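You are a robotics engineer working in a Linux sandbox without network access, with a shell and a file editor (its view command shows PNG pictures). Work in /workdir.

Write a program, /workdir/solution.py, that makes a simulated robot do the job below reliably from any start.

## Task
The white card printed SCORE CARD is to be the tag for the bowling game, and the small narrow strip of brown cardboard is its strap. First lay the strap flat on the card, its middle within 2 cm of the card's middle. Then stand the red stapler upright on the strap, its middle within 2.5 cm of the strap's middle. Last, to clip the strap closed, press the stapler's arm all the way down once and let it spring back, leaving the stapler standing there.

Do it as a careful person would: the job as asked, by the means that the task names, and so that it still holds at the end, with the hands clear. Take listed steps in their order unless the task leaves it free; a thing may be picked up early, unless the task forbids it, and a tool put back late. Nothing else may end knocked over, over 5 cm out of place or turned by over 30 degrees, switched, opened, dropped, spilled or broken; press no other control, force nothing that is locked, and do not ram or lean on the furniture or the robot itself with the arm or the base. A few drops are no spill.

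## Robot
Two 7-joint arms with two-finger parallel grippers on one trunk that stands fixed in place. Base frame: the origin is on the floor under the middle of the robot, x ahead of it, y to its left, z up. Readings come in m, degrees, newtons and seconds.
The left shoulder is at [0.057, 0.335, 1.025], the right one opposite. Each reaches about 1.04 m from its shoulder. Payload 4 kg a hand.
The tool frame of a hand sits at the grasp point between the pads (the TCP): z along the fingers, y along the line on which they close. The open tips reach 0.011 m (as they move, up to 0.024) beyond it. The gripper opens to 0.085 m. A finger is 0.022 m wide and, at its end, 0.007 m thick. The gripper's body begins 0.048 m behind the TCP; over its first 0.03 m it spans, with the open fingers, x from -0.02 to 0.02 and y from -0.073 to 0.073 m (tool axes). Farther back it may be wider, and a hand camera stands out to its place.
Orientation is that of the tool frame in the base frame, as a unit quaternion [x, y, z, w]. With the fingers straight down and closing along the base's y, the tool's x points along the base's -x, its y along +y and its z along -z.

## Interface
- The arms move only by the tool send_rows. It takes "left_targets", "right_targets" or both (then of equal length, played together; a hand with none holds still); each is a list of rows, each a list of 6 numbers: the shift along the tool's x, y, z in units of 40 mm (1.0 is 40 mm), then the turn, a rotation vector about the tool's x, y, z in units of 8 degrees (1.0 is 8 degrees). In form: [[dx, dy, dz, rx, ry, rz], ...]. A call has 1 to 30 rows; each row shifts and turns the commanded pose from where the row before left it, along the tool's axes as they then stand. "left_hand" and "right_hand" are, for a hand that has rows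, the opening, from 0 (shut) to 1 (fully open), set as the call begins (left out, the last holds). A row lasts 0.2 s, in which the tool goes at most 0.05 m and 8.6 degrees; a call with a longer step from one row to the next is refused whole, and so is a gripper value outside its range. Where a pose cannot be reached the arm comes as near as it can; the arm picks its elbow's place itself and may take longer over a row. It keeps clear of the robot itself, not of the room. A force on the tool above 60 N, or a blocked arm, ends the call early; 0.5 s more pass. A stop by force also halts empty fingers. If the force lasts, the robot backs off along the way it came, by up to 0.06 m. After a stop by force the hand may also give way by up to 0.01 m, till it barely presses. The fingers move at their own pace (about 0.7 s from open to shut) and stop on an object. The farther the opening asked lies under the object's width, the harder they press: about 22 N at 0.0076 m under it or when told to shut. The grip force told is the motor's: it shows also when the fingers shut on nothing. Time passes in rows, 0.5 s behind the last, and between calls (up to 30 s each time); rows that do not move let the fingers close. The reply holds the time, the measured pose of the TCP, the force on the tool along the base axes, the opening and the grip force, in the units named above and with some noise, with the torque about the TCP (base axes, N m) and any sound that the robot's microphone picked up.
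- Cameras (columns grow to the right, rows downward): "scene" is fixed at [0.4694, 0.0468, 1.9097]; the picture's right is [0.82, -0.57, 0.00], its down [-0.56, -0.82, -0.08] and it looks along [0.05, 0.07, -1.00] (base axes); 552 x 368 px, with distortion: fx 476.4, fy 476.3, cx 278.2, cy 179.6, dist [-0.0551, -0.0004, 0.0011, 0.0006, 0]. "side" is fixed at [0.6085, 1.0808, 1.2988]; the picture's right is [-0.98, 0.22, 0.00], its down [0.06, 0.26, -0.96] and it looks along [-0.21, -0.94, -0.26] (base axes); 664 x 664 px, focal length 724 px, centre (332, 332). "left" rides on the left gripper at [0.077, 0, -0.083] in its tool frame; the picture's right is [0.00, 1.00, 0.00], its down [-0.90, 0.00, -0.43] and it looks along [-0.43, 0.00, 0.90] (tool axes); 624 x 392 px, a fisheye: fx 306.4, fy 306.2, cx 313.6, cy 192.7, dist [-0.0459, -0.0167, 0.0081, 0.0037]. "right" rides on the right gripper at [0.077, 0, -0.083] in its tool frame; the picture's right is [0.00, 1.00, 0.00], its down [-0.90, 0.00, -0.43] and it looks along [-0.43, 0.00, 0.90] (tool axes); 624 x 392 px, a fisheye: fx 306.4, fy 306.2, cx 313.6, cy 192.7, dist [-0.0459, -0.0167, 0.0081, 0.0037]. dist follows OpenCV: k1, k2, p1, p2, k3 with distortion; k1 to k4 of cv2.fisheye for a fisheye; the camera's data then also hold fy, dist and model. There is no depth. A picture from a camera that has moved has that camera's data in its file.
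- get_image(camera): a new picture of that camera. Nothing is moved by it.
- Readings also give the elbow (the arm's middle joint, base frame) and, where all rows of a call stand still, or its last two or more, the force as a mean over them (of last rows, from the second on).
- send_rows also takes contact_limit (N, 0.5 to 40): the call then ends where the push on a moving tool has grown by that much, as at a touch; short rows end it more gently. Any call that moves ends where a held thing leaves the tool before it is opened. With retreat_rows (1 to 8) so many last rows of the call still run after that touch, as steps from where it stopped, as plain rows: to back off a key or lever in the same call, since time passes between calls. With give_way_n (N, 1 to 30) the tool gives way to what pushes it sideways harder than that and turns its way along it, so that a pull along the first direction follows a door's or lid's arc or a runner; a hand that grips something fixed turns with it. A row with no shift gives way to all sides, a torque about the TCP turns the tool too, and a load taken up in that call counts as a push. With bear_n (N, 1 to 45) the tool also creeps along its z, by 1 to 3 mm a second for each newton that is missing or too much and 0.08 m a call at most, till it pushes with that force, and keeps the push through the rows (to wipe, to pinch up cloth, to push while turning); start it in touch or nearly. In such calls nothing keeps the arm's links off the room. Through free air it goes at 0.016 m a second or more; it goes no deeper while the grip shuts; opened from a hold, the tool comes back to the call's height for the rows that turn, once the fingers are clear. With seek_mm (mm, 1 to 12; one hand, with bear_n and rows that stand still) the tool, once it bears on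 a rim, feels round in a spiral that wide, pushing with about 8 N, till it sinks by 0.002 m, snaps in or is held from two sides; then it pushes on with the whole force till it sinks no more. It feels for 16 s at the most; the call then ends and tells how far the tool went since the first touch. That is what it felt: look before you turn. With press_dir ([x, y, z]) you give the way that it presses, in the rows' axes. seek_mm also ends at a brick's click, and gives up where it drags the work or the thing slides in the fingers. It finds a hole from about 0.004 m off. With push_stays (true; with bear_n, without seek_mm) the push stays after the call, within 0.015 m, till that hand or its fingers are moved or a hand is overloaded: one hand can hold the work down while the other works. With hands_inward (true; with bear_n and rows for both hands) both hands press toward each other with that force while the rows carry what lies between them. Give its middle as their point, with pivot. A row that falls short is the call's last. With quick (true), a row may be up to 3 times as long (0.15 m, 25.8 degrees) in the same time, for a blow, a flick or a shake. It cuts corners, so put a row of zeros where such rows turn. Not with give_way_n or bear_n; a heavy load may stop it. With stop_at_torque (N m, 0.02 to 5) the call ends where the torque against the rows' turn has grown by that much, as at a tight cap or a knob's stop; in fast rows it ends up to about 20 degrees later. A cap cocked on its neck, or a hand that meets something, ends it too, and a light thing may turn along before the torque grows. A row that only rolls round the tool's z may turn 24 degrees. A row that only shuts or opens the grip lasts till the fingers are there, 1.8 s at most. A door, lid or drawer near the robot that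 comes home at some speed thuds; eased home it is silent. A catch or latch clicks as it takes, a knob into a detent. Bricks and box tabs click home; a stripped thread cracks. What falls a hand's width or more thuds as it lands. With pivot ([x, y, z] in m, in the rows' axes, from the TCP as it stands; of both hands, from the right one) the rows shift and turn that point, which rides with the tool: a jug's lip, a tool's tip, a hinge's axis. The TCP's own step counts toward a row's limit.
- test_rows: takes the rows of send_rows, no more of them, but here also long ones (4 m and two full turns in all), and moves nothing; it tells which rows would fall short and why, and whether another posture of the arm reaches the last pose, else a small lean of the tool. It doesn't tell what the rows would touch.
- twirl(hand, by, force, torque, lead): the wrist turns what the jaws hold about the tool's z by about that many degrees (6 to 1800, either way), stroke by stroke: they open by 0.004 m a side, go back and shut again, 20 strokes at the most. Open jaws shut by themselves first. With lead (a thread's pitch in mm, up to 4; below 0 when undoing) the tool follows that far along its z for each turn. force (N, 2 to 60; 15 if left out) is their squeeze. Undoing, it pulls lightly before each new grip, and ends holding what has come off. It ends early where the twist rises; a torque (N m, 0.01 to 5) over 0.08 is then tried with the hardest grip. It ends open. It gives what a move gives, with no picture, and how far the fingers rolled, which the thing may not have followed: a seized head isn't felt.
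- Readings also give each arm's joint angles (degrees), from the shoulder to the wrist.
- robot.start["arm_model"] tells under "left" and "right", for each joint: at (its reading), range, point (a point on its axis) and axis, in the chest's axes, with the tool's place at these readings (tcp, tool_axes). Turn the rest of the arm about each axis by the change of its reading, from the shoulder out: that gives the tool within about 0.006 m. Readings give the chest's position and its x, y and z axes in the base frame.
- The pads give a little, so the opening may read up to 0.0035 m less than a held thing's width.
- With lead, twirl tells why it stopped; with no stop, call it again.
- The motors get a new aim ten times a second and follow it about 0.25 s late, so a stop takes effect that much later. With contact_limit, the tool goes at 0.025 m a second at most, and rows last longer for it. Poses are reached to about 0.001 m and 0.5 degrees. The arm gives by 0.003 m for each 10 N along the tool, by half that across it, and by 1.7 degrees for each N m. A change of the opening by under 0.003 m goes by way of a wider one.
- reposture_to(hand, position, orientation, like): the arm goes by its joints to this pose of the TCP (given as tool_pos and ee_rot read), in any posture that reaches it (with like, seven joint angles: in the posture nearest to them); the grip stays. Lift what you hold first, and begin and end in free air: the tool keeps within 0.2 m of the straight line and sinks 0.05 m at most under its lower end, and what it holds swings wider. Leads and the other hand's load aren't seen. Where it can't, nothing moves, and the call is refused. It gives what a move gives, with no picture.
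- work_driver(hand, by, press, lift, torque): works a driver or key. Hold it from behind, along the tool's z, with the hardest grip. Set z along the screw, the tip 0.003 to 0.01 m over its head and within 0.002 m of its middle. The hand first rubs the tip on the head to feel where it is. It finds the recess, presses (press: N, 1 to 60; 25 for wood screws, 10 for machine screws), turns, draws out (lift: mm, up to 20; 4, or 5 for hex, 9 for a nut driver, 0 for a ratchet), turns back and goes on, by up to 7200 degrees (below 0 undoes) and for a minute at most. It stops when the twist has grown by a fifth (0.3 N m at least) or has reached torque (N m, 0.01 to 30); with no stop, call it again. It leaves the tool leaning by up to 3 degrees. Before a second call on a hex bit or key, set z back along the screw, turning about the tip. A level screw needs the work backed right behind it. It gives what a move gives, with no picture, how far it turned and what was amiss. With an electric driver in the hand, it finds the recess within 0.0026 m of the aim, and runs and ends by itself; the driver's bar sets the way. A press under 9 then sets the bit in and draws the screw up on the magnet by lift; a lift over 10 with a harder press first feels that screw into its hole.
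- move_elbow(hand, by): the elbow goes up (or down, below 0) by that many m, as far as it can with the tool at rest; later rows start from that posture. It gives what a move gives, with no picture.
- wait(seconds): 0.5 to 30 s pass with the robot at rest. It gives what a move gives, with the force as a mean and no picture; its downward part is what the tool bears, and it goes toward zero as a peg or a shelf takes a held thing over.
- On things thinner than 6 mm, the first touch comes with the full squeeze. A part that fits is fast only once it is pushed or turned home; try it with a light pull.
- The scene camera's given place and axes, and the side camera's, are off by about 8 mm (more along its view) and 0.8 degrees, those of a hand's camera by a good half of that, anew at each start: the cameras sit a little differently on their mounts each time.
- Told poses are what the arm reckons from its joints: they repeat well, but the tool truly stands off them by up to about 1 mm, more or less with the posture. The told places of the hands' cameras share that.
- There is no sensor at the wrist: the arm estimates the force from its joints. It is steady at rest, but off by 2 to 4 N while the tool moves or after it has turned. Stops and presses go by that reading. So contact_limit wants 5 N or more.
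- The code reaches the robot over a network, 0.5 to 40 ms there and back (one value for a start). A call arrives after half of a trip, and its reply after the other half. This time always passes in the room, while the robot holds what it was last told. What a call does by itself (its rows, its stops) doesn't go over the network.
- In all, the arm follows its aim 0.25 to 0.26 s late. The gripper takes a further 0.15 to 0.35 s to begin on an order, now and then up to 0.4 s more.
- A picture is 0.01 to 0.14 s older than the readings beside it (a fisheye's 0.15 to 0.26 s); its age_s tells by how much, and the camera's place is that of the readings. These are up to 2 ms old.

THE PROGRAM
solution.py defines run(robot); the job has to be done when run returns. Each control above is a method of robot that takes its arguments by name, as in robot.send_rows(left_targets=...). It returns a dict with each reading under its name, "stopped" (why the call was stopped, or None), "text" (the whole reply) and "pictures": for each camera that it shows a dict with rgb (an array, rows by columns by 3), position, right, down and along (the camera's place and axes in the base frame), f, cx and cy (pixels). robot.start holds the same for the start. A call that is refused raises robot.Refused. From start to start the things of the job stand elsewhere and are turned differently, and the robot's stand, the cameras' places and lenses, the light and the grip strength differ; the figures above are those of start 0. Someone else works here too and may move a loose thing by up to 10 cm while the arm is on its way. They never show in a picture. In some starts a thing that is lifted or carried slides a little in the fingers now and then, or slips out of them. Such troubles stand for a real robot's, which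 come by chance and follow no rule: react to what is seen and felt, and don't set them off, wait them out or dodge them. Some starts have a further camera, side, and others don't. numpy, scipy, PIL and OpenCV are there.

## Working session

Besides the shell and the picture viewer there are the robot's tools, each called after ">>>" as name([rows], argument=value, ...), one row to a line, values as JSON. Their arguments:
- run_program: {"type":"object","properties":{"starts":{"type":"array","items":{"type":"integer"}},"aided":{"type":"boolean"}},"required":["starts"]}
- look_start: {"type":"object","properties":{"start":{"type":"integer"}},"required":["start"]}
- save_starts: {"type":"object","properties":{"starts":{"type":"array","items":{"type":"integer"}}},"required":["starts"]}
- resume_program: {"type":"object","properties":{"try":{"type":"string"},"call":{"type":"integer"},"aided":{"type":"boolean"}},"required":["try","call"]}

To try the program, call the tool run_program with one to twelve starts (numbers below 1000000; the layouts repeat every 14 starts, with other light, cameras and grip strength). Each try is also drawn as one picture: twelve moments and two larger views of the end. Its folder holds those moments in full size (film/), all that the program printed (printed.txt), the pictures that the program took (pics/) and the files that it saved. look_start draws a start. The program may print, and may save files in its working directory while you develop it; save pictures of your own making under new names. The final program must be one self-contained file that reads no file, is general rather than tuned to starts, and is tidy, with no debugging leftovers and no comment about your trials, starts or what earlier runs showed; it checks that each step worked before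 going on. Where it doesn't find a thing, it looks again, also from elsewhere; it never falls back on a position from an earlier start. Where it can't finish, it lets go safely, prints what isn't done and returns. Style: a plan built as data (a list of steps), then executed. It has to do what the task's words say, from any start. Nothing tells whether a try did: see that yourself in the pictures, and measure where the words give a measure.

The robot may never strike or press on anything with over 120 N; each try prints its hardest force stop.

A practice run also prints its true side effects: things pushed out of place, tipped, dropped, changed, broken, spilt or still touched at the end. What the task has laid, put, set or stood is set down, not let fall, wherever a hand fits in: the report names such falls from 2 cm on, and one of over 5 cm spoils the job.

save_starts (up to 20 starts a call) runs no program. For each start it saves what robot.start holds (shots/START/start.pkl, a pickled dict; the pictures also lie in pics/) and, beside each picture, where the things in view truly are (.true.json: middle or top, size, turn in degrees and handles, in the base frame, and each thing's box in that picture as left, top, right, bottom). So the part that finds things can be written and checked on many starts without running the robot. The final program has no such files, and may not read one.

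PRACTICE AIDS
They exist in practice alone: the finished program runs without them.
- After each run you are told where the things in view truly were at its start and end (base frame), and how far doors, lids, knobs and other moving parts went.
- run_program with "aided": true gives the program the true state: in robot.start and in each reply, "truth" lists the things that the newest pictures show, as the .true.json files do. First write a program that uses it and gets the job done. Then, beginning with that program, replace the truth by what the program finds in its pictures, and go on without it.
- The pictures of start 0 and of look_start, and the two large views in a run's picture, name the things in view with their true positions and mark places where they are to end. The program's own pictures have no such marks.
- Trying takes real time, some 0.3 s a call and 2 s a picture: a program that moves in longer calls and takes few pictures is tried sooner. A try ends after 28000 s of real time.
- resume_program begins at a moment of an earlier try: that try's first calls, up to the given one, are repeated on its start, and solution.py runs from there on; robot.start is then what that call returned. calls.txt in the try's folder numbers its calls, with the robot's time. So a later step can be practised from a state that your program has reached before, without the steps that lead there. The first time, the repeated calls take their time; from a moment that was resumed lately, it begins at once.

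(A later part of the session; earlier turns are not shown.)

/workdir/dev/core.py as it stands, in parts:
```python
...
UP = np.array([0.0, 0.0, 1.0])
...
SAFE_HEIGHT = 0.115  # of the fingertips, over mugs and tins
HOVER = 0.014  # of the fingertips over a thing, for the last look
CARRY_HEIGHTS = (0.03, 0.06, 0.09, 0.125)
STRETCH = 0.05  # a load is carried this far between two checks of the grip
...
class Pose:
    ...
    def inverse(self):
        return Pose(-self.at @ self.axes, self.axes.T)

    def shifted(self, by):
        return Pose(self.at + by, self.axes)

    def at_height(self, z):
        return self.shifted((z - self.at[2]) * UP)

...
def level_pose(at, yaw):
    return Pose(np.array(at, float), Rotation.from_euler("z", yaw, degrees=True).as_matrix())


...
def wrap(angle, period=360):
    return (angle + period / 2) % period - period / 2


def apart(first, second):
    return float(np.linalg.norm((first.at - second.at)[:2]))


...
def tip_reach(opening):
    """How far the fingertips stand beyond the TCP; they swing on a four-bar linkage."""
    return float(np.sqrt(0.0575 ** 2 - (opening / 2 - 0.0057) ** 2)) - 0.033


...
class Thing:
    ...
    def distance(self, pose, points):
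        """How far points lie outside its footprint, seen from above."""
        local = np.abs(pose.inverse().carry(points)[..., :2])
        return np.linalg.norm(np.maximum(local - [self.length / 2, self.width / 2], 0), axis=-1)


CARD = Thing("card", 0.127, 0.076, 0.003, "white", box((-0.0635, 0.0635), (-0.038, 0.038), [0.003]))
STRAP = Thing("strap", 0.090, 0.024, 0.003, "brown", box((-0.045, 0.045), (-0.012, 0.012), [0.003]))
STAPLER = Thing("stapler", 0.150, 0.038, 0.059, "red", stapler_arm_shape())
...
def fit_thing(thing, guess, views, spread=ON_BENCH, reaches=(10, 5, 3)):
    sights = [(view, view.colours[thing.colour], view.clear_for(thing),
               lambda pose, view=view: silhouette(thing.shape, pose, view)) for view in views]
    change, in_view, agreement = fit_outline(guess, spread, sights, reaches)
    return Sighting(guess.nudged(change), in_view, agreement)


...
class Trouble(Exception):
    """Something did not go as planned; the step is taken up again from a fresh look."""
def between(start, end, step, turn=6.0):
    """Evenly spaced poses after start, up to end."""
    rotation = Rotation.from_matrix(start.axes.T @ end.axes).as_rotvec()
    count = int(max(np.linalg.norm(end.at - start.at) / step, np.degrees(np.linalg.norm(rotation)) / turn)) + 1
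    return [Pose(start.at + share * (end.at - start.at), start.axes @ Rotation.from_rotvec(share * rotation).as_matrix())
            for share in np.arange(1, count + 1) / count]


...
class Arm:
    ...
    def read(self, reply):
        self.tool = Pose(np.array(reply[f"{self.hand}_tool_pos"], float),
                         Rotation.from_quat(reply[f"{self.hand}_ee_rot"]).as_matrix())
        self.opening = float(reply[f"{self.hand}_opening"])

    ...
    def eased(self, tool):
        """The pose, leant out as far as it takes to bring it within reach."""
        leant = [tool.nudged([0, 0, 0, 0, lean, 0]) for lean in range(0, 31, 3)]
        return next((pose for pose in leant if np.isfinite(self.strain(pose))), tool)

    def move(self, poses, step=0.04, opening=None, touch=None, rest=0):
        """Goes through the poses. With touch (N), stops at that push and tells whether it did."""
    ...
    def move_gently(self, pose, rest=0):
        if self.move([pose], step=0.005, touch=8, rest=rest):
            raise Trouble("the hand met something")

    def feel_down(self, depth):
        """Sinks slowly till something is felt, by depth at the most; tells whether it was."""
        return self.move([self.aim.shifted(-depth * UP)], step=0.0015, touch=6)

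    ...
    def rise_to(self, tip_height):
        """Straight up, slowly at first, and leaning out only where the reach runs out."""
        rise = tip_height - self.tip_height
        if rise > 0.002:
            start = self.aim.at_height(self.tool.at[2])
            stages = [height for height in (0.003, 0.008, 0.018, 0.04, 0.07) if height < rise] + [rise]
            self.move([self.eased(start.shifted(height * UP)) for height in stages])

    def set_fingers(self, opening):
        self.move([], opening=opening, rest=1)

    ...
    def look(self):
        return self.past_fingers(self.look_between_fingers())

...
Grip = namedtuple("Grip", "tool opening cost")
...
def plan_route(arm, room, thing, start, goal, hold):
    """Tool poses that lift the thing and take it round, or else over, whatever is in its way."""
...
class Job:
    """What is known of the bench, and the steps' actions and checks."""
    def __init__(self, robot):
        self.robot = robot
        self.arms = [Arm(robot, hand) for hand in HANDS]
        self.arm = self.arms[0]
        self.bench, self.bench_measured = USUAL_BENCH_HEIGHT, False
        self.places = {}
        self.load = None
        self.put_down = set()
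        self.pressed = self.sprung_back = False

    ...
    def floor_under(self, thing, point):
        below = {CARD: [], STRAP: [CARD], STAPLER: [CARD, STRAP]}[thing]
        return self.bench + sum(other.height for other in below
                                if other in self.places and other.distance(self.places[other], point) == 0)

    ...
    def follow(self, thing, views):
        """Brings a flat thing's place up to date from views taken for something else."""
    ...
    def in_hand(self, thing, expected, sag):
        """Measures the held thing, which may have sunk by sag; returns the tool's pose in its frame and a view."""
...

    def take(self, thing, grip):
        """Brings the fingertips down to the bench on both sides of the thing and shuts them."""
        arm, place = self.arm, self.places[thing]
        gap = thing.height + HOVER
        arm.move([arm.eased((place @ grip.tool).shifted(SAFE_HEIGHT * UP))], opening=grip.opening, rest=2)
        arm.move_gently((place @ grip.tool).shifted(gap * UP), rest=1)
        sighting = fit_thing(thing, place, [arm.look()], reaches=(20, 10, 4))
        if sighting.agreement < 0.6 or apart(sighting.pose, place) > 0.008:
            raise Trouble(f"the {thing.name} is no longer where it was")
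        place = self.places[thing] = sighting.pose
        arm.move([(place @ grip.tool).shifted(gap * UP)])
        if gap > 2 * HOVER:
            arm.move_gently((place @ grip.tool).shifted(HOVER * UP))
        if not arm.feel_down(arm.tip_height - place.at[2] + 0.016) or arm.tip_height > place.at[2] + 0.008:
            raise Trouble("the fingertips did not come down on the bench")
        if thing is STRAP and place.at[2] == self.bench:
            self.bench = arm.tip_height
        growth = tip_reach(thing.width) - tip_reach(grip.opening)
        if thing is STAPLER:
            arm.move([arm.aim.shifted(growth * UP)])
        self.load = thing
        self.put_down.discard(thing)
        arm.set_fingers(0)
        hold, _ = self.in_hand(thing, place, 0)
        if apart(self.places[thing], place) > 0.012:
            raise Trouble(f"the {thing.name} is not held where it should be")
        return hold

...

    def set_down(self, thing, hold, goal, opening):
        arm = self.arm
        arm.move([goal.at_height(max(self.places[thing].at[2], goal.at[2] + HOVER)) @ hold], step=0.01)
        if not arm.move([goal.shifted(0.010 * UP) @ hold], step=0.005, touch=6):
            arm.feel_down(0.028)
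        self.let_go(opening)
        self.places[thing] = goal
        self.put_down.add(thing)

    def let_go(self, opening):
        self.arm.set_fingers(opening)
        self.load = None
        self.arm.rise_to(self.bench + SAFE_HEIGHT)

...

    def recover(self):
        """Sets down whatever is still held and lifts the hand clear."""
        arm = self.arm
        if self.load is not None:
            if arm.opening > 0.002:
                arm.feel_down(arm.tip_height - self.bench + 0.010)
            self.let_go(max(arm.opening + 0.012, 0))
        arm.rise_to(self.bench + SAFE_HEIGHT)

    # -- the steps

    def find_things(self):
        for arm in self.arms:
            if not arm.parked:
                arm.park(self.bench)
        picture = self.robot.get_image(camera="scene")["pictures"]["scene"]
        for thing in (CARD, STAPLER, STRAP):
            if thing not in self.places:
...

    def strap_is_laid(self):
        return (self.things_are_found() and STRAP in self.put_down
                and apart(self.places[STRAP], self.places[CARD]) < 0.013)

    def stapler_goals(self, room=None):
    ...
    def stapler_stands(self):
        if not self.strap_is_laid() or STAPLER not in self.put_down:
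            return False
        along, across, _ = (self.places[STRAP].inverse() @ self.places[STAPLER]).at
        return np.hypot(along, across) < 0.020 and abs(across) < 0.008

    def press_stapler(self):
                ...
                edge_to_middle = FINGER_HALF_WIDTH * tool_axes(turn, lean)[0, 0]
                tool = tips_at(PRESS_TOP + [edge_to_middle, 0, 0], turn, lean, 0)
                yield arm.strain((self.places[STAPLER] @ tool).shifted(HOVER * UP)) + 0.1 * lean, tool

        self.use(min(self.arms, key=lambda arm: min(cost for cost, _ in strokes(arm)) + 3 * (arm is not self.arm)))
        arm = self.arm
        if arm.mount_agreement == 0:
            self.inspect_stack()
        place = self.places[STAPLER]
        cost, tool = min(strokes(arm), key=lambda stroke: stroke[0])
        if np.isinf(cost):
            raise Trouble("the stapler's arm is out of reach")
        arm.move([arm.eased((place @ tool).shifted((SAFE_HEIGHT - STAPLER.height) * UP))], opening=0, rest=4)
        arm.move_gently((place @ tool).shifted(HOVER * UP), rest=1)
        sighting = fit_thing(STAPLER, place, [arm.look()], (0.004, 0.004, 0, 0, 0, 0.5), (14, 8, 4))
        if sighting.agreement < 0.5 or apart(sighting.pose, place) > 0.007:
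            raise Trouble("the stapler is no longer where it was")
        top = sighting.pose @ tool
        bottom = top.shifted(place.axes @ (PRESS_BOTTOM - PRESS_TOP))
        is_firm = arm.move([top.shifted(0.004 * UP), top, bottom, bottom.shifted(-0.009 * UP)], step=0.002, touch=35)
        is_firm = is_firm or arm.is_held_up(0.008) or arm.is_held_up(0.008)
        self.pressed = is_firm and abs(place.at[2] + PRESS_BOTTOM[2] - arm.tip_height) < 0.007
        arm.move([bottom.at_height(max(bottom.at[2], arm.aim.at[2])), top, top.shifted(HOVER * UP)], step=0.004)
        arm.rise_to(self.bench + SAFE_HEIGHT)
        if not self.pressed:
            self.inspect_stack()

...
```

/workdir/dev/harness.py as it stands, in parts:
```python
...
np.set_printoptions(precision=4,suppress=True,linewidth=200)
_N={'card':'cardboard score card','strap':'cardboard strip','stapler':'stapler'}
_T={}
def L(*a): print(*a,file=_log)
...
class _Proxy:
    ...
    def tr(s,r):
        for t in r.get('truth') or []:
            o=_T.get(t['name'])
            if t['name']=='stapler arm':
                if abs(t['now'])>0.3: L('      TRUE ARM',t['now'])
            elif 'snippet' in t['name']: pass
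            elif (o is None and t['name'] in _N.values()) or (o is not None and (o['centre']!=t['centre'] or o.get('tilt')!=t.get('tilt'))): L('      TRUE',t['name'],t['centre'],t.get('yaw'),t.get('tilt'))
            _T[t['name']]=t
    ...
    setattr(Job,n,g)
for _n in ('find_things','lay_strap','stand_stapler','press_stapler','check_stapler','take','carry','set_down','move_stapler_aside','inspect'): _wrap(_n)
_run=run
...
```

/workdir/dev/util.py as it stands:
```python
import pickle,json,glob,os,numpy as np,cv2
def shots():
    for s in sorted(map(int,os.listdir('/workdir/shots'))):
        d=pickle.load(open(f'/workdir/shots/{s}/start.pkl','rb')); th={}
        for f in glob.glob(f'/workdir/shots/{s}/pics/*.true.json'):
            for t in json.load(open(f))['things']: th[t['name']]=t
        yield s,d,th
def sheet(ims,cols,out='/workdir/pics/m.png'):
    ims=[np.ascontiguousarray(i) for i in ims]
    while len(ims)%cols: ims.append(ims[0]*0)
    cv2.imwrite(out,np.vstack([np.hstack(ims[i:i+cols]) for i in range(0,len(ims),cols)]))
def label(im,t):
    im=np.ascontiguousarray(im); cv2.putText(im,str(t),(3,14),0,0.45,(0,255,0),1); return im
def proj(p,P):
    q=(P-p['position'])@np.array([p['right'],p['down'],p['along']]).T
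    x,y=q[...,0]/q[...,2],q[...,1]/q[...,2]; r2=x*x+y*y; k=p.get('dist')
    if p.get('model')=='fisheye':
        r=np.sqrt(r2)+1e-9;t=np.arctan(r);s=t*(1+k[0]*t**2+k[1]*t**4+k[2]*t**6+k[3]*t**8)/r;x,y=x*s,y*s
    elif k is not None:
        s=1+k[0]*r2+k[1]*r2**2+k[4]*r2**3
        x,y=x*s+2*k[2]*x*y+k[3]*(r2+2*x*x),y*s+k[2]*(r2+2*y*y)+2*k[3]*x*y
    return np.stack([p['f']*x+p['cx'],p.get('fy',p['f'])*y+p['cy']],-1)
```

```bash
cd /workdir && cat > tr.sh <<'EOF'
#!/bin/bash
# usage: tr.sh run_dir before after
cut -c1-165 runs/$1/log.txt | grep -v "fit\[spot\]" | sed 's/J \[[^]]*\]//' | grep -B${2:-12} -A${3:-10} '^!! \(take\|carry\|set_down\|inspect\|press\|move_st\)'
EOF
chmod +x tr.sh; for s in 5 6 10 13; do echo "=== $s"; ./tr.sh 008_start$s 11 5; grep TRUE runs/008_start$s/log.txt | tr -s ' ' | tr '\n' ';' | sed 's/TRUE//g; s/cardboard//g'; echo; done
```

```text
=== 5
PLAN right stapler cost 1.1 grip [-2.8  0.  21.3] yaw 0.0 tilt 172.0 0.055999999999999994 goal [610.1 -76.  885.9] yaw 9.7 tilt 0.0 gaps [20.0, 20.0] 0.2s
>> take stapler bench 0.8799
  #56 94.3 send r n=6 c=None [0.7145, -0.3255, 1.0155] F [3.5, -5.4, -1.6] w 0.0564   
  #57 96.8 send r n=10 c=8 [0.7146, -0.3251, 0.9738] F [-2.3, -2.2, -2.2] w 0.056   
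  #58 pic 19 right
    fit[take] stapler 1 [ 717.3 -325.6  879.9] yaw 0.1 tilt 0.0 view 1.00 agree 0.92 err [ 0.3 -1.6]
  #59 97.6 send r n=1 c=None [0.7147, -0.3251, 0.9742] F [-1.3, -0.6, -2.1] w 0.056   
  #60 100.5 send r n=12 c=8 [0.7144, -0.3249, 0.914] F [0.5, 1.2, 1.8] w 0.056   
  #61 103.2 send r n=20 c=6 [0.715, -0.3239, 0.9077] F [0.6, 0.9, 3.2] w 0.0564  stopped in row 11 (right hand): the force on the tool c
  #62 104.0 send r n=1 c=None [0.7143, -0.3241, 0.9096] F [-0.9, -0.1, 0.2] w 0.056   
  #63 105.3 send r n=1 c=None [0.7142, -0.3249, 0.9083] F [1.0, -1.3, 0.2] w 0.0   
!! take the fingers are not shut squarely on the stapler
!! stand_stapler the fingers are not shut squarely on the stapler
  #64 106.9 send r n=1 c=None [0.7142, -0.3248, 0.9084] F [0.6, -1.1, -1.0] w 0.012   
  #65 108.8 send r n=7 c=None [0.7147, -0.3263, 1.0183] F [-1.0, -1.6, -0.7] w 0.012   
  #66 109.5 send r n=1 c=None [0.7151, -0.3263, 1.0191] F [0.0, -0.9, -1.2] w 0.012   
>> stand_stapler bench 0.8799
   strip [0.8, 0.124, 0.882] -180.0 0;   score card [0.614, -0.075, 0.882] 142.0 0;  stapler [0.717, -0.324, 0.896] 180.0 0;  lid [1.02, 0.48, 1.047] -90.0 0;  lid [0.82, -0.25, 0.953] -90.0 0;   strip [0.8, 0.123, 0.882] 180.0 1;   strip [0.615, -0.076, 0.913] -170.0 1;   strip [0.615, -0.073, 0.885] -170.0 0;   score card [0.615, -0.075, 0.882] 142.0 0;  stapler [0.731, -0.382, 0.896] -158.0 0;  stapler [0.731, -0.383, 0.896] -158.0 0;  stapler [0.622, -0.148, 0.928] -170.0 0;  stapler [0.609, -0.074, 0.933] -170.0 1;   score card [0.615, -0.075, 0.881] 141.0 0;  stapler [0.608, -0.074, 0.902] -170.0 0;
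=== 6
  #20 49.6 send l n=22 c=6 [0.7363, 0.1822, 0.9045] F [0.5, 0.2, 1.0] w 0.0425  stopped in row 16 (left hand): the force on the tool ch
  #21 50.9 send l n=1 c=None [0.7363, 0.1818, 0.9062] F [0.4, -0.8, 3.1] w 0.024   
  #22 pic 8 left
      TRUE cardboard strip [0.745, 0.182, 0.882] -179.0 0
    fit[in_hand] strap 1 [745.9 182.3 880.5] yaw 0.2 tilt 0.0 view 1.00 agree 0.98 err [0.9 0.3]
>> carry strap bench 0.8796
ROUTE [[746.0, 182.0, 911.0], [778.0, -46.0, 911.0]] 0.0s
  #23 52.3 send l n=4 c=None [0.7352, 0.1822, 0.9361] F [0.8, -0.3, 0.0] w 0.024   
  #24 53.4 send l n=3 c=None [0.7423, 0.1365, 0.9357] F [0.0, -1.0, 0.0] w 0.024   
  #25 54.6 send l n=3 c=None [0.7483, 0.0908, 0.9351] F [1.3, -0.5, 0.5] w 0.024   
  #26 55.8 send l n=3 c=None [0.7559, 0.0454, 0.9353] F [-0.1, 0.1, -0.4] w 0.0   
!! carry the fingers are not shut squarely on the strap
!! lay_strap the fingers are not shut squarely on the strap
  #27 57.0 send l n=1 c=None [0.7558, 0.0452, 0.9356] F [-0.1, 0.0, -0.2] w 0.012   
  #28 58.7 send l n=6 c=None [0.7552, 0.0454, 1.0209] F [1.9, -1.2, 0.5] w 0.012   
>> lay_strap bench 0.8796
PLAN left strap cost 15.7 grip [-10.2   0.   25. ] yaw 0.0 tilt 153.0 0.041999999999999996 goal [777.7 -46.  883.5] yaw -18.6 tilt 0.0 gaps  0.0s
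   strip [0.745, 0.181, 0.882] 180.0 0;   score card [0.778, -0.047, 0.882] -54.0 0;  stapler [0.656, -0.381, 0.896] 180.0 0;  lid [0.97, 0.48, 1.047] -90.0 0;  lid [0.77, -0.25, 0.953] -90.0 0;  lid [0.97, 0.48, 1.047] -90.0 0;   strip [0.745, 0.182, 0.882] -179.0 0;   strip [0.759, 0.076, 0.882] 174.0 0;  lid [0.77, -0.25, 0.953] -90.0 0;  lid [0.97, 0.48, 1.047] -90.0 0;  lid [0.77, -0.25, 0.953] -90.0 0;   strip [0.759, 0.075, 0.882] 174.0 1;   strip [0.777, -0.046, 0.911] 174.0 0;   strip [0.779, -0.048, 0.885] 173.0 0;  stapler [0.764, -0.12, 0.925] 173.0 0;  stapler [0.773, -0.047, 0.93] 174.0 0;   score card [0.778, -0.047, 0.881] -54.0 0;  stapler [0.773, -0.048, 0.902] 174.0 0;  stapler [0.773, -0.047, 0.902] 174.0 0;
=== 10
  #56 94.3 send r n=10 c=8 [0.6314, -0.2584, 0.9727] F [-1.1, -1.2, 1.2] w 0.0563   
  #57 pic 19 right
    fit[take] stapler 1 [ 632.2 -258.8  879.9] yaw -0.1 tilt 0.0 view 1.00 agree 0.90 err [0.2 0.2]
  #58 95.0 send r n=1 c=None [0.6321, -0.2576, 0.9728] F [-1.2, -1.0, 1.1] w 0.0563   
  #59 98.0 send r n=12 c=8 [0.6318, -0.2579, 0.9135] F [0.4, -0.1, -1.7] w 0.056   
  #60 101.0 send r n=20 c=6 [0.6318, -0.2584, 0.8998] F [-0.9, -1.2, 2.5] w 0.0563  stopped in row 13 (right hand): the force on the tool
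  #61 101.7 send r n=1 c=None [0.6314, -0.2582, 0.9022] F [-0.4, -1.3, 1.2] w 0.0563   
  #62 103.3 send r n=1 c=None [0.6311, -0.2579, 0.9028] F [0.9, -1.4, 0.7] w 0.038   
  #63 pic 20 right
      TRUE stapler [0.684, -0.259, 0.896] 179.0 0
    fit[in_hand] stapler 1 [ 674.9 -258.8  879.9] yaw -1.2 tilt 0.0 view 0.80 agree 0.60 err [-9.1  0.2]
!! take the stapler is not held where it should be
!! stand_stapler the stapler is not held where it should be
  #64 104.5 send r n=7 c=6 [0.6316, -0.2578, 0.9028] F [-0.6, -0.2, -0.2] w 0.038  stopped in row 3 (right hand): the force on the tool c
  #65 105.7 send r n=1 c=None [0.6315, -0.2578, 0.9028] F [-0.1, 0.0, -0.6] w 0.0505   
  #66 107.6 send r n=7 c=None [0.6316, -0.2583, 1.0159] F [0.5, 1.2, -0.1] w 0.0505   
>> stand_stapler bench 0.8799
   strip [0.721, 0.286, 0.882] 180.0 0;   score card [0.595, 0.041, 0.882] -160.0 0;  stapler [0.632, -0.259, 0.896] 180.0 0;  lid [0.97, 0.58, 1.047] -90.0 0;   strip [0.596, 0.039, 0.911] 176.0 0;  lid [0.77, -0.15, 0.953] -90.0 0;   strip [0.598, 0.04, 0.885] 176.0 0;  stapler [0.684, -0.259, 0.896] 179.0 0;  stapler [0.685, -0.259, 0.896] 179.0 0;  stapler [0.684, -0.259, 0.896] 179.0 0;  stapler [0.589, 0.041, 0.923] 176.0 0;   score card [0.595, 0.041, 0.881] -160.0 0;  stapler [0.589, 0.041, 0.902] 176.0 0;
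=== 13
  #59 pic 20 left
    fit[in_hand] stapler 1 [760.4  -8.4 879.3] yaw 0.2 tilt 0.0 view 0.68 agree 1.00 err [1.4 1.6]
>> carry stapler bench 0.8793
ROUTE [[760.0, -8.0, 909.0], [678.0, 120.0, 909.0]] 0.0s
  #60 95.0 send l n=4 c=None [0.752, -0.0076, 0.9334] F [0.2, 0.8, -2.9] w 0.0352   
  #61 pic 21 left
      TRUE stapler [0.76, -0.01, 0.899] 180.0 0
    fit[in_hand] stapler 1 [760.6  -7.5 883.8] yaw -0.3 tilt 0.0 view 0.79 agree 0.99 err [0.6 2.5]
ROUTE [[761.0, -8.0, 914.0], [678.0, 120.0, 914.0]] 0.0s
  #62 96.4 send l n=4 c=None [0.7521, -0.0069, 0.9629] F [0.0, -2.7, -3.3] w 0.0352   
  #63 98.6 send l n=3 c=None [0.7318, 0.0253, 0.9612] F [0.7, -1.3, 0.8] w 0.0  stopped in row 3 (left hand): the held thing left the to
!! carry stopped in row 3 (left hand): the held thing left the tool; the commanded pose is now the measured one
!! stand_stapler stopped in row 3 (left hand): the held thing left the tool; the commanded pose is now the measured one
  #64 100.5 send l n=1 c=None [0.7327, 0.0259, 0.9632] F [-0.8, -1.4, -0.2] w 0.012   
  #65 102.0 send l n=5 c=None [0.7317, 0.0259, 1.0232] F [0.5, -1.6, -1.7] w 0.012   
>> stand_stapler bench 0.8793
PLAN left stapler cost 2.9 grip [-7.2  0.  22.6] yaw 0.0 tilt 159.0 0.055999999999999994 goal [720.5 181.6 885.3] yaw -34.8 tilt 0.0 gaps  0.0s
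   strip [0.598, 0.171, 0.882] 180.0 0;   score card [0.723, 0.177, 0.882] 145.0 0;  stapler [0.759, -0.01, 0.896] 180.0 0;  lid [0.92, 0.58, 1.047] -90.0 0;  lid [0.72, -0.15, 0.953] -90.0 0;   strip [0.598, 0.172, 0.882] 180.0 1;   strip [0.723, 0.178, 0.911] 146.0 1;   strip [0.725, 0.176, 0.885] 145.0 0;  lid [0.92, 0.58, 1.047] -90.0 0;  lid [0.72, -0.15, 0.953] -90.0 0;  lid [0.92, 0.58, 1.047] -90.0 0;  lid [0.72, -0.15, 0.953] -90.0 0;  stapler [0.76, -0.01, 0.899] 180.0 0;  stapler [0.753, 0.02, 0.896] 170.0 0;  lid [0.92, 0.58, 1.047] -90.0 0;  lid [0.72, -0.15, 0.953] -90.0 0;  stapler [0.754, 0.021, 0.896] 170.0 0;  stapler [0.677, 0.119, 0.922] 145.0 1;  stapler [0.718, 0.18, 0.929] 145.0 1;   score card [0.723, 0.177, 0.881] 145.0 0;  stapler [0.718, 0.179, 0.902] 145.0 0;  lid [0.92, 0.58, 1.047] -90.0 0;  lid [0.72, -0.15, 0.953] -90.0 0;  lid [0.92, 0.58, 1.047] -90.0 0;
```

```bash
cd /workdir && python - <<'EOF'
s=open('dev/core.py').read()
def rep(a,b,n=1):
    global s
    assert s.count(a)==n,(a,s.count(a))
    s=s.replace(a,b)
def cut(a,b,new):
    global s
    i=s.index(a); j=s.index(b,i); s=s[:i]+new+s[j:]
rep("CARRY_HEIGHTS = (0.03, 0.06, 0.09, 0.125)","WATCH_HEIGHTS = (0.073, 0.050, 0.016)  # of the fingertips, at the looks on their way down\nCARRY_HEIGHTS = (0.025, 0.045, 0.07, 0.095, 0.125)")
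cut("    def take(","    def set_down(",'''    def approach(self, thing, grip, heights):
        """Sinks in stages to just over the grip's pose, and looks each time that nothing has been moved."""
        arm = self.arm
        over = (self.places[thing] @ grip.tool).at_height(self.bench + SAFE_HEIGHT + tip_reach(0))
        arm.move([arm.eased(over)], opening=grip.opening, rest=3)
        for height in heights:
            before = dict(self.places)
            arm.move_gently((before[thing] @ grip.tool).shifted(height * UP), rest=1)
            view = arm.look()
            sighting = fit_thing(thing, before[thing], [view], (0.01, 0.01, 0, 0, 0, 2), (24, 12, 6))
            if sighting.agreement < 0.55 or apart(sighting.pose, before[thing]) > 0.008:
                raise Trouble(f"the {thing.name} is no longer where it was")
            if sighting.in_view > 0.8:
                self.places[thing] = sighting.pose
            if thing is not STAPLER:
                self.follow(STAPLER, [view])
                if apart(self.places[STAPLER], before[STAPLER]) > 0.02:
                    raise Trouble("the stapler is no longer where it was")
        arm.move([(self.places[thing] @ grip.tool).shifted(heights[-1] * UP)])
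        return self.places[thing]

    def take(self, thing, grip):
        """Brings the fingertips down to the bench on both sides of the thing and shuts them."""
        arm, place = self.arm, self.approach(thing, grip, WATCH_HEIGHTS)
        if not arm.feel_down(arm.tip_height - place.at[2] + 0.016) or arm.tip_height > place.at[2] + 0.008:
            raise Trouble("the fingertips did not come down on the bench")
        if thing is STRAP and CARD.distance(self.places[CARD], place.at) > STRAP.length / 2:
            self.bench = arm.tip_height
        if thing is STAPLER:
            arm.move([arm.aim.shifted((tip_reach(thing.width) - tip_reach(grip.opening)) * UP)])
        self.load = thing
        self.put_down.discard(thing)
        self.pressed = self.sprung_back = False
        arm.set_fingers(0)
        self.grip_width = arm.opening
        hold, _ = self.in_hand(thing, place, 0)
        if apart(self.places[thing], place) > 0.012:
            raise Trouble(f"the {thing.name} is not held where it should be")
        return hold

    def grip_has_changed(self):
        return self.arm.opening < self.grip_width - 0.0015

    def carry(self, thing, hold, goal, room):
        """Takes the held thing to just above the goal; returns how it is held now, and a view."""
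        arm = self.arm
        lifted, *route = plan_route(arm, room, thing, self.places[thing], goal, hold)
        try:
            arm.move([lifted], step=0.008)
            for stop in chain(*(between(*leg, STRETCH, 30) for leg in zip([lifted] + route, route))):
                if self.grip_has_changed():
                    break
                arm.move([stop], step=0.015)
        finally:
            now = arm.tool @ hold.inverse()
            self.places[thing] = level_pose(now.at, now.yaw)
        hold, view = self.in_hand(thing, self.places[thing], thing.height / 3)
        if self.grip_has_changed():
            raise Trouble(f"the {thing.name} slid in the fingers")
        return hold, view

''')
cut("    def recover(","    # -- the steps",'''    def recover(self):
        """Sets down whatever is still held and lifts the hand clear.

        A stapler that has slid hangs by its sprung arm, so it is lowered only as far as it was seen to hang.
        """
        arm = self.arm
        if self.load is not None:
            at = self.places[self.load].at
            drop = at[2] - self.floor_under(self.load, at) + (-0.001 if self.grip_has_changed() else 0.012)
            if arm.opening > 0.002 and drop > 0:
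                arm.feel_down(drop)
            self.let_go(arm.opening + 0.014)
        arm.rise_to(self.bench + SAFE_HEIGHT)

''')
rep("        self.load = None\n        self.put_down = set()","        self.load, self.grip_width = None, 0.0\n        self.put_down = set()")
rep('''                and apart(self.places[STRAP], self.places[CARD]) < 0.013)
''','''                and apart(self.places[STRAP], self.places[CARD]) < 0.020 - self.margin())
''')
rep('''    def strap_is_laid(self):''','''    def margin(self):
        """What is kept in hand on the task's measures while things may still shift."""
        return 0.001 if self.pressed else 0.006

    def strap_is_laid(self):''')
rep("return np.hypot(along, across) < 0.020 and abs(across) < 0.008","return np.hypot(along, across) < 0.025 - self.margin() and abs(across) < 0.014 - self.margin()")
cut("        arm.move([arm.eased((place @ tool).shifted((SAFE_HEIGHT","        bottom = top.shifted",'''        place = self.approach(STAPLER, Grip(tool, 0, cost), (HOVER,))
        top = place @ tool
''')
rep('''        place = self.places[STAPLER]
        cost, tool = min(''','''        cost, tool = min(''')
open('dev/core.py','w').write(s)

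h=open('dev/harness.py').read()
h=h.replace("elif 'snippet' in t['name']: pass","elif 'snippet' in t['name'] or t['name']=='lid': pass")
h=h.replace("'move_stapler_aside','inspect')","'move_stapler_aside','inspect','recover')")
open('dev/harness.py','w').write(h)
EOF
cat > dev/scen_base.py <<'EOF'

# ----- scenario injection: the first set-down of a thing goes to a wrong place
_CARDS=%s
def prepare(p):
    c=np.array([t for t in p.start['truth'] if t['name']=='cardboard score card'][0]['centre'][:2]) if any(t['name']=='cardboard score card' for t in p.start['truth']) else None
    _S['c']=c
_S={}
_sd=Job.set_down
def _set_down(s,thing,hold,goal,opening):
    if 'lay' not in _S:
        c=_S['c'] if _S['c'] is not None else s.places[CARD].at[:2]
        _S['lay']=int(np.argmin(np.linalg.norm(np.array(_CARDS)-c,axis=1)))
    sc=SCEN.get(_S['lay'],{})
    if thing.name in sc and thing.name not in _S and apart(goal,s.places[CARD])<0.03:
        _S[thing.name]=1; x,y,yaw=sc[thing.name]
        if thing is STRAP:
            card=s.places[CARD]
            if card.axes[0,0]<0: card=card@level_pose(np.zeros(3),180)
            g=card@level_pose([x,y,0],yaw)
            if abs(wrap(g.yaw-goal.yaw))>90: g=g@level_pose(np.zeros(3),180)
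        else: g=goal@level_pose([x,y,-0.003],yaw)
        goal=g; L('SCENARIO',thing.name,sc[thing.name])
    return _sd(s,thing,hold,goal,opening)
Job.set_down=_set_down
EOF
python - <<'EOF'
import sys; sys.path.insert(0,'/workdir/dev')
from util import *
C=[]
for s,d,th in shots():
    if s<14: C.append(th['cardboard score card']['centre'][:2]); print(s,[(th[n]['centre'][:2],th[n]['yaw']) for n in ('cardboard strip','cardboard score card','stapler') if n in th])
t=open('/workdir/dev/scen_base.py').read()%C; open('/workdir/dev/scen_base.py','w').write(t)
EOF
```

```text
0 [([0.709, 0.205], 180.0), ([0.658, -0.01], 102.0), ([0.532, 0.036], 180.0)]
1 [([0.49, 0.08], 180.0), ([0.706, 0.153], 148.0), ([0.766, -0.057], 180.0)]
2 [([0.516, 0.021], 180.0), ([0.778, 0.035], 162.0), ([0.661, 0.111], 180.0)]
3 [([0.473, -0.037], 180.0), ([0.656, -0.031], -78.0), ([0.499, -0.259], 180.0)]
4 [([0.477, -0.032], 180.0), ([0.494, -0.131], 5.0), ([0.617, -0.3], 180.0)]
5 [([0.8, 0.124], -180.0), ([0.614, -0.075], 142.0), ([0.717, -0.324], 180.0)]
6 [([0.745, 0.181], 180.0), ([0.778, -0.047], -54.0), ([0.656, -0.381], 180.0)]
7 [([0.709, 0.151], 180.0), ([0.614, -0.218], -107.0), ([0.655, 0.087], 180.0)]
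8 [([0.548, 0.067], 180.0), ([0.744, 0.023], -116.0), ([0.592, 0.003], 180.0)]
9 [([0.713, 0.017], -180.0), ([0.632, -0.091], 177.0), ([0.784, -0.079], 180.0)]
10 [([0.721, 0.286], 180.0), ([0.595, 0.041], -160.0), ([0.632, -0.259], 180.0)]
11 [([0.586, 0.061], 180.0), ([0.611, -0.191], -77.0), ([0.545, 0.129], 180.0)]
12 [([0.618, 0.193], 180.0), ([0.594, -0.155], 90.0), ([0.866, 0.04], 180.0)]
13 [([0.598, 0.171], 180.0), ([0.723, 0.177], 145.0), ([0.759, -0.01], 180.0)]
```

```bash
cd /workdir && (cat dev/core.py dev/harness.py dev/scen_base.py; echo "SCEN={9:{'strap':(0,0.053,0)},10:{'strap':(0,0.040,0)},1:{'strap':(0,0.022,0)},13:{'strap':(-0.075,0,0)},5:{'strap':(0,0.045,30)},0:{'stapler':(0,0.02,15)},3:{'stapler':(0,0.034,0)}}") > solution.py
```

```text
(no output)
```

>>> run_program(starts=[23,24,15,27,19,14,17], aided=true)

```text
start 23: the program ran to its end; ended at 300 s after 212 calls; force stops 0; side effects: none; picture: runs/009_start23/film.png
truly, at the start (base frame, m): cardboard strip middle [0.713, 0.017, 0.882], turned 180.0 degrees; cardboard score card middle [0.632, -0.091, 0.882], turned 177.0 degrees; stapler middle [0.784, -0.079, 0.896], turned 180.0 degrees; stapler arm middle [0.783, -0.079, 0.921], turned to -0.0 degrees (shut 0.0, open 9.0); cardboard template middle [0.623, 0.2, 0.882], turned -90.0 degrees; vice jaw middle [0.485, 0.52, 0.95], slid to -0.0 (shut 0.0, open 0.08); vice screw bar middle [0.41, 0.52, 0.926], turned to -0.0 degrees (shut 0.0, open 200.0)
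truly, at the end (base frame, m): cardboard strip middle [0.636, -0.006, 0.882], turned 178.0 degrees; cardboard score card middle [0.635, -0.06, 0.882], turned 178.0 degrees; stapler middle [0.784, -0.079, 0.896], turned 180.0 degrees; stapler arm middle [0.783, -0.079, 0.921], turned to -0.0 degrees (shut 0.0, open 9.0); vice jaw middle [0.485, 0.52, 0.95], slid to -0.0 (shut 0.0, open 0.08); vice screw bar middle [0.41, 0.52, 0.926], turned to -0.0 degrees (shut 0.0, open 200.0); lid middle [0.77, -0.25, 0.953], turned -90.0 degrees; cardboard template middle [0.623, 0.2, 0.882], turned -90.0 degrees; small enamel tin middle [0.77, -0.25, 0.915], turned -90.0 degrees; ink pad middle [0.96, 0.1, 0.888], turned -90.0 degrees; rubber stamp middle [0.99, -0.04, 0.919], turned -90.0 degrees; cardboard snippet middle [0.667, 0.47, 0.882], turned -40.0 degrees; cardboard snippet middle [0.689, 0.439, 0.882], turned -110.0 degrees; cardboard snippet middle [0.71, 0.469, 0.882], turned 180.0 degrees; mug middle [0.84, -0.4, 0.927], turned -90.0 degrees; pen pot middle [1.01, -0.24, 0.929], turned -90.0 degrees
truly, parts that move: stapler arm turns from 0 (shut) to 9 (open) degrees: -0 at the start, -0 to -0 on the way, -0 at the end; vice jaw slides from 0 (shut) to 80 (open) mm: -0 at the start, -0 to -0 on the way, -0 at the end; vice screw bar turns from 0 (shut) to 200 (open) degrees: -0 at the start, -0 to -0 on the way, -0 at the end; left workbench drawer slides from 0 (shut) to 385 (open) mm: 0 at the start, 0 to 0 on the way, 0 at the end; right workbench drawer slides from 0 (shut) to 385 (open) mm: 0 at the start, 0 to 0 on the way, 0 at the end; timer dial turns from 0 (shut) to 355 (open) degrees: 0 at the start, 0 to 0 on the way, 0 at the end
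While trying to lay the strap on the card: the fingers are not shut squarely on the strap
While trying to lay the strap on the card: the fingers are not shut squarely on the strap
While trying to lay the strap on the card: the fingers are not shut squarely on the strap
While trying to lay the strap on the card: the fingers are not shut squarely on the strap
While trying to lay the strap on the card: the fingers are not shut squarely on the strap
While trying to lay the strap on the card: the fingers are not shut squarely on the strap
While trying to lay the strap on the card: the fingers are not shut squarely on the strap
Not done: lay the strap on the card; stand the stapler on the strap; press the stapler's arm down; see that the arm has sprung back; take the hands clear

start 24: the program ran to its end; ended at 308 s after 213 calls; force stops 0; side effects: none; picture: runs/009_start24/film.png
truly, at the start (base frame, m): cardboard strip middle [0.721, 0.286, 0.882], turned 180.0 degrees; cardboard score card middle [0.595, 0.041, 0.882], turned -160.0 degrees; stapler middle [0.632, -0.259, 0.896], turned 180.0 degrees; stapler arm middle [0.63, -0.259, 0.921], turned to -0.0 degrees (shut 0.0, open 9.0); vice screw bar middle [0.41, 0.62, 0.926], turned to -0.0 degrees (shut 0.0, open 200.0); vice jaw middle [0.485, 0.62, 0.95], slid to -0.0 (shut 0.0, open 0.08); cardboard sign middle [0.6, -0.45, 0.882], turned -90.0 degrees; cardboard snippet middle [0.667, 0.57, 0.882], turned -40.0 degrees; lid middle [0.77, -0.15, 0.953], turned -90.0 degrees; cardboard template middle [0.623, 0.3, 0.882], turned -90.0 degrees; cardboard snippet middle [0.689, 0.539, 0.882], turned -110.0 degrees; small enamel tin middle [0.77, -0.15, 0.915], turned -90.0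 degrees; cardboard snippet middle [0.71, 0.569, 0.882], turned 180.0 degrees
truly, at the end (base frame, m): cardboard strip middle [0.572, 0.105, 0.882], turned -157.0 degrees; cardboard score card middle [0.59, 0.058, 0.882], turned -157.0 degrees; stapler middle [0.632, -0.259, 0.896], turned 180.0 degrees; stapler arm middle [0.63, -0.259, 0.921], turned to -0.0 degrees (shut 0.0, open 9.0); cardboard template middle [0.623, 0.3, 0.882], turned -90.0 degrees; lid middle [0.77, -0.15, 0.953], turned -90.0 degrees; cardboard sign middle [0.6, -0.45, 0.882], turned -90.0 degrees; small enamel tin middle [0.77, -0.15, 0.915], turned -90.0 degrees; art brush middle [0.6, -0.6, 0.886], turned -90.0 degrees; ink pad middle [0.96, 0.2, 0.888], turned -90.0 degrees; rubber stamp middle [0.99, 0.06, 0.919], turned -90.0 degrees
truly, parts that move: stapler arm turns from 0 (shut) to 9 (open) degrees: -0 at the start, -0 to -0 on the way, -0 at the end; vice screw bar turns from 0 (shut) to 200 (open) degrees: -0 at the start, -0 to -0 on the way, -0 at the end; vice jaw slides from 0 (shut) to 80 (open) mm: -0 at the start, -0 to -0 on the way, -0 at the end; left workbench drawer slides from 0 (shut) to 385 (open) mm: 0 at the start, 0 to 0 on the way, 0 at the end
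While trying to lay the strap on the card: the fingers are not shut squarely on the strap
While trying to lay the strap on the card: the fingers are not shut squarely on the strap
While trying to lay the strap on the card: the fingers are not shut squarely on the strap
While trying to lay the strap on the card: the fingers are not shut squarely on the strap
While trying to lay the strap on the card: the fingers are not shut squarely on the strap
While trying to lay the strap on the card: the fingers are not shut squarely on the strap
While trying to lay the strap on the card: the fingers are not shut squarely on the strap
Not done: lay the strap on the card; stand the stapler on the strap; press the stapler's arm down; see that the arm has sprung back; take the hands clear

start 15: the program ran to its end; ended at 219 s after 161 calls; force stops 0; side effects: none; picture: runs/009_start15/film.png
truly, at the start (base frame, m): cardboard strip middle [0.49, 0.08, 0.882], turned 180.0 degrees; cardboard score card middle [0.706, 0.153, 0.882], turned 148.0 degrees; stapler middle [0.766, -0.057, 0.896], turned 180.0 degrees; stapler arm middle [0.765, -0.057, 0.921], turned to -0.0 degrees (shut 0.0, open 9.0); cardboard template middle [0.573, 0.3, 0.882], turned -90.0 degrees; lid middle [0.72, -0.15, 0.953], turned -90.0 degrees; small enamel tin middle [0.72, -0.15, 0.915], turned -90.0 degrees; cardboard sign middle [0.55, -0.45, 0.882], turned -90.0 degrees; mug middle [0.79, -0.3, 0.927], turned -90.0 degrees
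truly, at the end (base frame, m): cardboard strip middle [0.709, 0.151, 0.885], turned 172.0 degrees; cardboard score card middle [0.707, 0.152, 0.881], turned 149.0 degrees; stapler middle [0.7, 0.151, 0.902], turned 173.0 degrees; stapler arm middle [0.699, 0.151, 0.927], turned to -0.0 degrees (shut 0.0, open 9.0); vice jaw middle [0.435, 0.62, 0.95], slid to -0.0 (shut 0.0, open 0.08); vice screw bar middle [0.36, 0.62, 0.926], turned to -0.0 degrees (shut 0.0, open 200.0); cardboard sign middle [0.55, -0.45, 0.882], turned -90.0 degrees; cardboard template middle [0.573, 0.3, 0.882], turned -90.0 degrees; art brush middle [0.55, -0.6, 0.886], turned -90.0 degrees; cardboard snippet middle [0.639, 0.539, 0.882], turned -110.0 degrees; cardboard snippet middle [0.66, 0.569, 0.882], turned 180.0 degrees
truly, parts that move: stapler arm turns from 0 (shut) to 9 (open) degrees: -0 at the start, -0 to 9 on the way, -0 at the end; vice jaw slides from 0 (shut) to 80 (open) mm: -0 at the start, -0 to -0 on the way, -0 at the end; vice screw bar turns from 0 (shut) to 200 (open) degrees: -0 at the start, -0 to -0 on the way, -0 at the end; timer dial turns from 0 (shut) to 355 (open) degrees: 0 at the start, 0 to 0 on the way, 0 at the end
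While trying to lay the strap on the card: the strap is no longer where it was
The job is done.

start 27: the program ran to its end; ended at 191 s after 140 calls; force stops 0; side effects: none; picture: runs/009_start27/film.png
truly, at the start (base frame, m): cardboard strip middle [0.598, 0.171, 0.882], turned 180.0 degrees; cardboard score card middle [0.723, 0.177, 0.882], turned 145.0 degrees; stapler middle [0.759, -0.01, 0.896], turned 180.0 degrees; stapler arm middle [0.758, -0.01, 0.921], turned to -0.0 degrees (shut 0.0, open 9.0); cardboard template middle [0.573, 0.3, 0.882], turned -90.0 degrees; lid middle [0.72, -0.15, 0.953], turned -90.0 degrees; small enamel tin middle [0.72, -0.15, 0.915], turned -90.0 degrees; vice jaw middle [0.435, 0.62, 0.95], slid to -0.0 (shut 0.0, open 0.08)
truly, at the end (base frame, m): cardboard strip middle [0.726, 0.175, 0.885], turned 145.0 degrees; cardboard score card middle [0.723, 0.177, 0.881], turned 145.0 degrees; stapler middle [0.719, 0.179, 0.902], turned 145.0 degrees; stapler arm middle [0.717, 0.179, 0.927], turned to -0.0 degrees (shut 0.0, open 9.0); vice jaw middle [0.435, 0.62, 0.95], slid to -0.0 (shut 0.0, open 0.08); vice screw bar middle [0.36, 0.62, 0.926], turned to -0.0 degrees (shut 0.0, open 200.0); cardboard sign middle [0.55, -0.45, 0.882], turned -90.0 degrees; cardboard template middle [0.573, 0.3, 0.882], turned -90.0 degrees; art brush middle [0.55, -0.6, 0.886], turned -90.0 degrees; cardboard snippet middle [0.617, 0.571, 0.882], turned -40.0 degrees; cardboard snippet middle [0.639, 0.539, 0.882], turned -110.0 degrees; cardboard snippet middle [0.66, 0.569, 0.882], turned 180.0 degrees
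truly, parts that move: stapler arm turns from 0 (shut) to 9 (open) degrees: -0 at the start, -0 to 9 on the way, -0 at the end; vice jaw slides from 0 (shut) to 80 (open) mm: -0 at the start, -0 to -0 on the way, -0 at the end; vice screw bar turns from 0 (shut) to 200 (open) degrees: -0 at the start, -0 to -0 on the way, -0 at the end; timer dial turns from 0 (shut) to 355 (open) degrees: 0 at the start, 0 to 0 on the way, 0 at the end; bottom left small parts cabinet drawer slides from 0 (shut) to 125 (open) mm: 0 at the start, 0 to 0 on the way, 0 at the end
The job is done.

start 19: the program ran to its end; ended at 206 s after 144 calls; force stops 0; side effects: none; picture: runs/009_start19/film.png
truly, at the start (base frame, m): cardboard strip middle [0.8, 0.124, 0.882], turned 180.0 degrees; cardboard score card middle [0.614, -0.075, 0.882], turned 141.0 degrees; stapler middle [0.717, -0.324, 0.896], turned 180.0 degrees; stapler arm middle [0.715, -0.324, 0.921], turned to -0.0 degrees (shut 0.0, open 9.0); vice jaw middle [0.535, 0.52, 0.95], slid to -0.0 (shut 0.0, open 0.08); vice screw bar middle [0.46, 0.52, 0.926], turned to -0.0 degrees (shut 0.0, open 200.0); cardboard snippet middle [0.717, 0.47, 0.882], turned -40.0 degrees; cardboard snippet middle [0.739, 0.439, 0.882], turned -110.0 degrees; cardboard snippet middle [0.76, 0.469, 0.882], turned 180.0 degrees
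truly, at the end (base frame, m): cardboard strip middle [0.617, -0.072, 0.885], turned 177.0 degrees; cardboard score card middle [0.615, -0.071, 0.881], turned 142.0 degrees; stapler middle [0.611, -0.071, 0.902], turned 177.0 degrees; stapler arm middle [0.61, -0.071, 0.927], turned to -0.0 degrees (shut 0.0, open 9.0); vice screw bar middle [0.46, 0.52, 0.926], turned to -0.0 degrees (shut 0.0, open 200.0); vice jaw middle [0.535, 0.52, 0.95], slid to -0.0 (shut 0.0, open 0.08); cardboard sign middle [0.65, -0.55, 0.882], turned -90.0 degrees; cardboard snippet middle [0.717, 0.47, 0.882], turned -40.0 degrees; cardboard template middle [0.673, 0.2, 0.882], turned -90.0 degrees; cardboard snippet middle [0.739, 0.439, 0.882], turned -110.0 degrees
truly, parts that move: stapler arm turns from 0 (shut) to 9 (open) degrees: -0 at the start, -0 to 9 on the way, -0 at the end; vice jaw slides from 0 (shut) to 80 (open) mm: -0 at the start, -0 to -0 on the way, -0 at the end; vice screw bar turns from 0 (shut) to 200 (open) degrees: -0 at the start, -0 to -0 on the way, -0 at the end; left workbench drawer slides from 0 (shut) to 385 (open) mm: 0 at the start, 0 to 0 on the way, 0 at the end; right workbench drawer slides from 0 (shut) to 385 (open) mm: 0 at the start, 0 to 0 on the way, 0 at the end; timer dial turns from 0 (shut) to 355 (open) degrees: 0 at the start, 0 to 0 on the way, 0 at the end; desk fan speed dial turns from 0 (shut) to 120 (open) degrees: 0 at the start, 0 to 0 on the way, 0 at the end
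The job is done.

start 14: the program ran to its end; ended at 299 s after 222 calls; force stops 0; side effects: none; picture: runs/009_start14/film.png
truly, at the start (base frame, m): cardboard strip middle [0.709, 0.205, 0.882], turned 180.0 degrees; cardboard score card middle [0.658, -0.01, 0.882], turned 102.0 degrees; stapler middle [0.532, 0.036, 0.896], turned 180.0 degrees; stapler arm middle [0.531, 0.036, 0.921], turned to -0.0 degrees (shut 0.0, open 9.0); vice screw bar middle [0.36, 0.52, 0.926], turned to -0.0 degrees (shut 0.0, open 200.0); vice jaw middle [0.435, 0.52, 0.95], slid to -0.0 (shut 0.0, open 0.08); cardboard snippet middle [0.617, 0.471, 0.882], turned -40.0 degrees; lid middle [0.72, -0.25, 0.953], turned -90.0 degrees
truly, at the end (base frame, m): cardboard strip middle [0.661, -0.008, 0.885], turned 138.0 degrees; cardboard score card middle [0.66, -0.011, 0.882], turned 102.0 degrees; stapler middle [0.532, 0.036, 0.896], turned 180.0 degrees; stapler arm middle [0.531, 0.036, 0.921], turned to -0.0 degrees (shut 0.0, open 9.0); lid middle [0.72, -0.25, 0.953], turned -90.0 degrees; small enamel tin middle [0.72, -0.25, 0.915], turned -90.0 degrees; ink pad middle [0.91, 0.1, 0.888], turned -90.0 degrees; cardboard template middle [0.573, 0.2, 0.882], turned -90.0 degrees; rubber stamp middle [0.94, -0.04, 0.919], turned -90.0 degrees; cardboard sign middle [0.55, -0.55, 0.882], turned -90.0 degrees; pen pot middle [0.96, -0.24, 0.929], turned -90.0 degrees; art brush middle [0.55, -0.7, 0.886], turned -90.0 degrees; mug middle [0.79, -0.4, 0.927], turned -90.0 degrees
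truly, parts that move: stapler arm turns from 0 (shut) to 9 (open) degrees: -0 at the start, -0 to -0 on the way, -0 at the end; vice screw bar turns from 0 (shut) to 200 (open) degrees: -0 at the start, -0 to -0 on the way, -0 at the end; vice jaw slides from 0 (shut) to 80 (open) mm: -0 at the start, -0 to -0 on the way, -0 at the end; left workbench drawer slides from 0 (shut) to 385 (open) mm: 0 at the start, 0 to 0 on the way, 0 at the end
While trying to lay the strap on the card: the strap slid in the fingers
While trying to lay the strap on the card: the strap does not lie well in the fingers
While trying to lay the strap on the card: the strap does not lie well in the fingers
While trying to lay the strap on the card: the strap does not lie well in the fingers
While trying to lay the strap on the card: the strap does not lie well in the fingers
While trying to lay the strap on the card: the strap does not lie well in the fingers
While trying to lay the strap on the card: the strap does not lie well in the fingers
While trying to lay the strap on the card: the strap does not lie well in the fingers
Not done: lay the strap on the card; stand the stapler on the strap; press the stapler's arm down; see that the arm has sprung back; take the hands clear

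start 17: the program ran to its end; ended at 231 s after 175 calls; force stops 0; side effects: none; picture: runs/009_start17/film.png
truly, at the start (base frame, m): cardboard strip middle [0.473, -0.037, 0.882], turned 180.0 degrees; cardboard score card middle [0.656, -0.031, 0.882], turned -78.0 degrees; stapler middle [0.499, -0.259, 0.896], turned 180.0 degrees; stapler arm middle [0.497, -0.259, 0.921], turned to -0.0 degrees (shut 0.0, open 9.0); cardboard sign middle [0.55, -0.45, 0.882], turned -90.0 degrees; cardboard template middle [0.573, 0.3, 0.882], turned -90.0 degrees; lid middle [0.72, -0.15, 0.953], turned -90.0 degrees; small enamel tin middle [0.72, -0.15, 0.915], turned -90.0 degrees
truly, at the end (base frame, m): cardboard strip middle [0.654, -0.035, 0.885], turned 138.0 degrees; cardboard score card middle [0.654, -0.033, 0.881], turned -78.0 degrees; stapler middle [0.65, -0.031, 0.902], turned 138.0 degrees; stapler arm middle [0.649, -0.03, 0.927], turned to -0.0 degrees (shut 0.0, open 9.0); cardboard sign middle [0.55, -0.45, 0.882], turned -90.0 degrees; cardboard template middle [0.573, 0.3, 0.882], turned -90.0 degrees; art brush middle [0.55, -0.6, 0.886], turned -90.0 degrees
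truly, parts that move: stapler arm turns from 0 (shut) to 9 (open) degrees: -0 at the start, -0 to 9 on the way, -0 at the end; vice jaw slides from 0 (shut) to 80 (open) mm: -0 at the start, -0 to -0 on the way, -0 at the end; vice screw bar turns from 0 (shut) to 200 (open) degrees: -0 at the start, -0 to -0 on the way, -0 at the end; timer dial turns from 0 (shut) to 355 (open) degrees: 0 at the start, 0 to 0 on the way, 0 at the end; desk fan speed dial turns from 0 (shut) to 120 (open) degrees: 0 at the start, 0 to 0 on the way, 0 at the end
The job is done.
```

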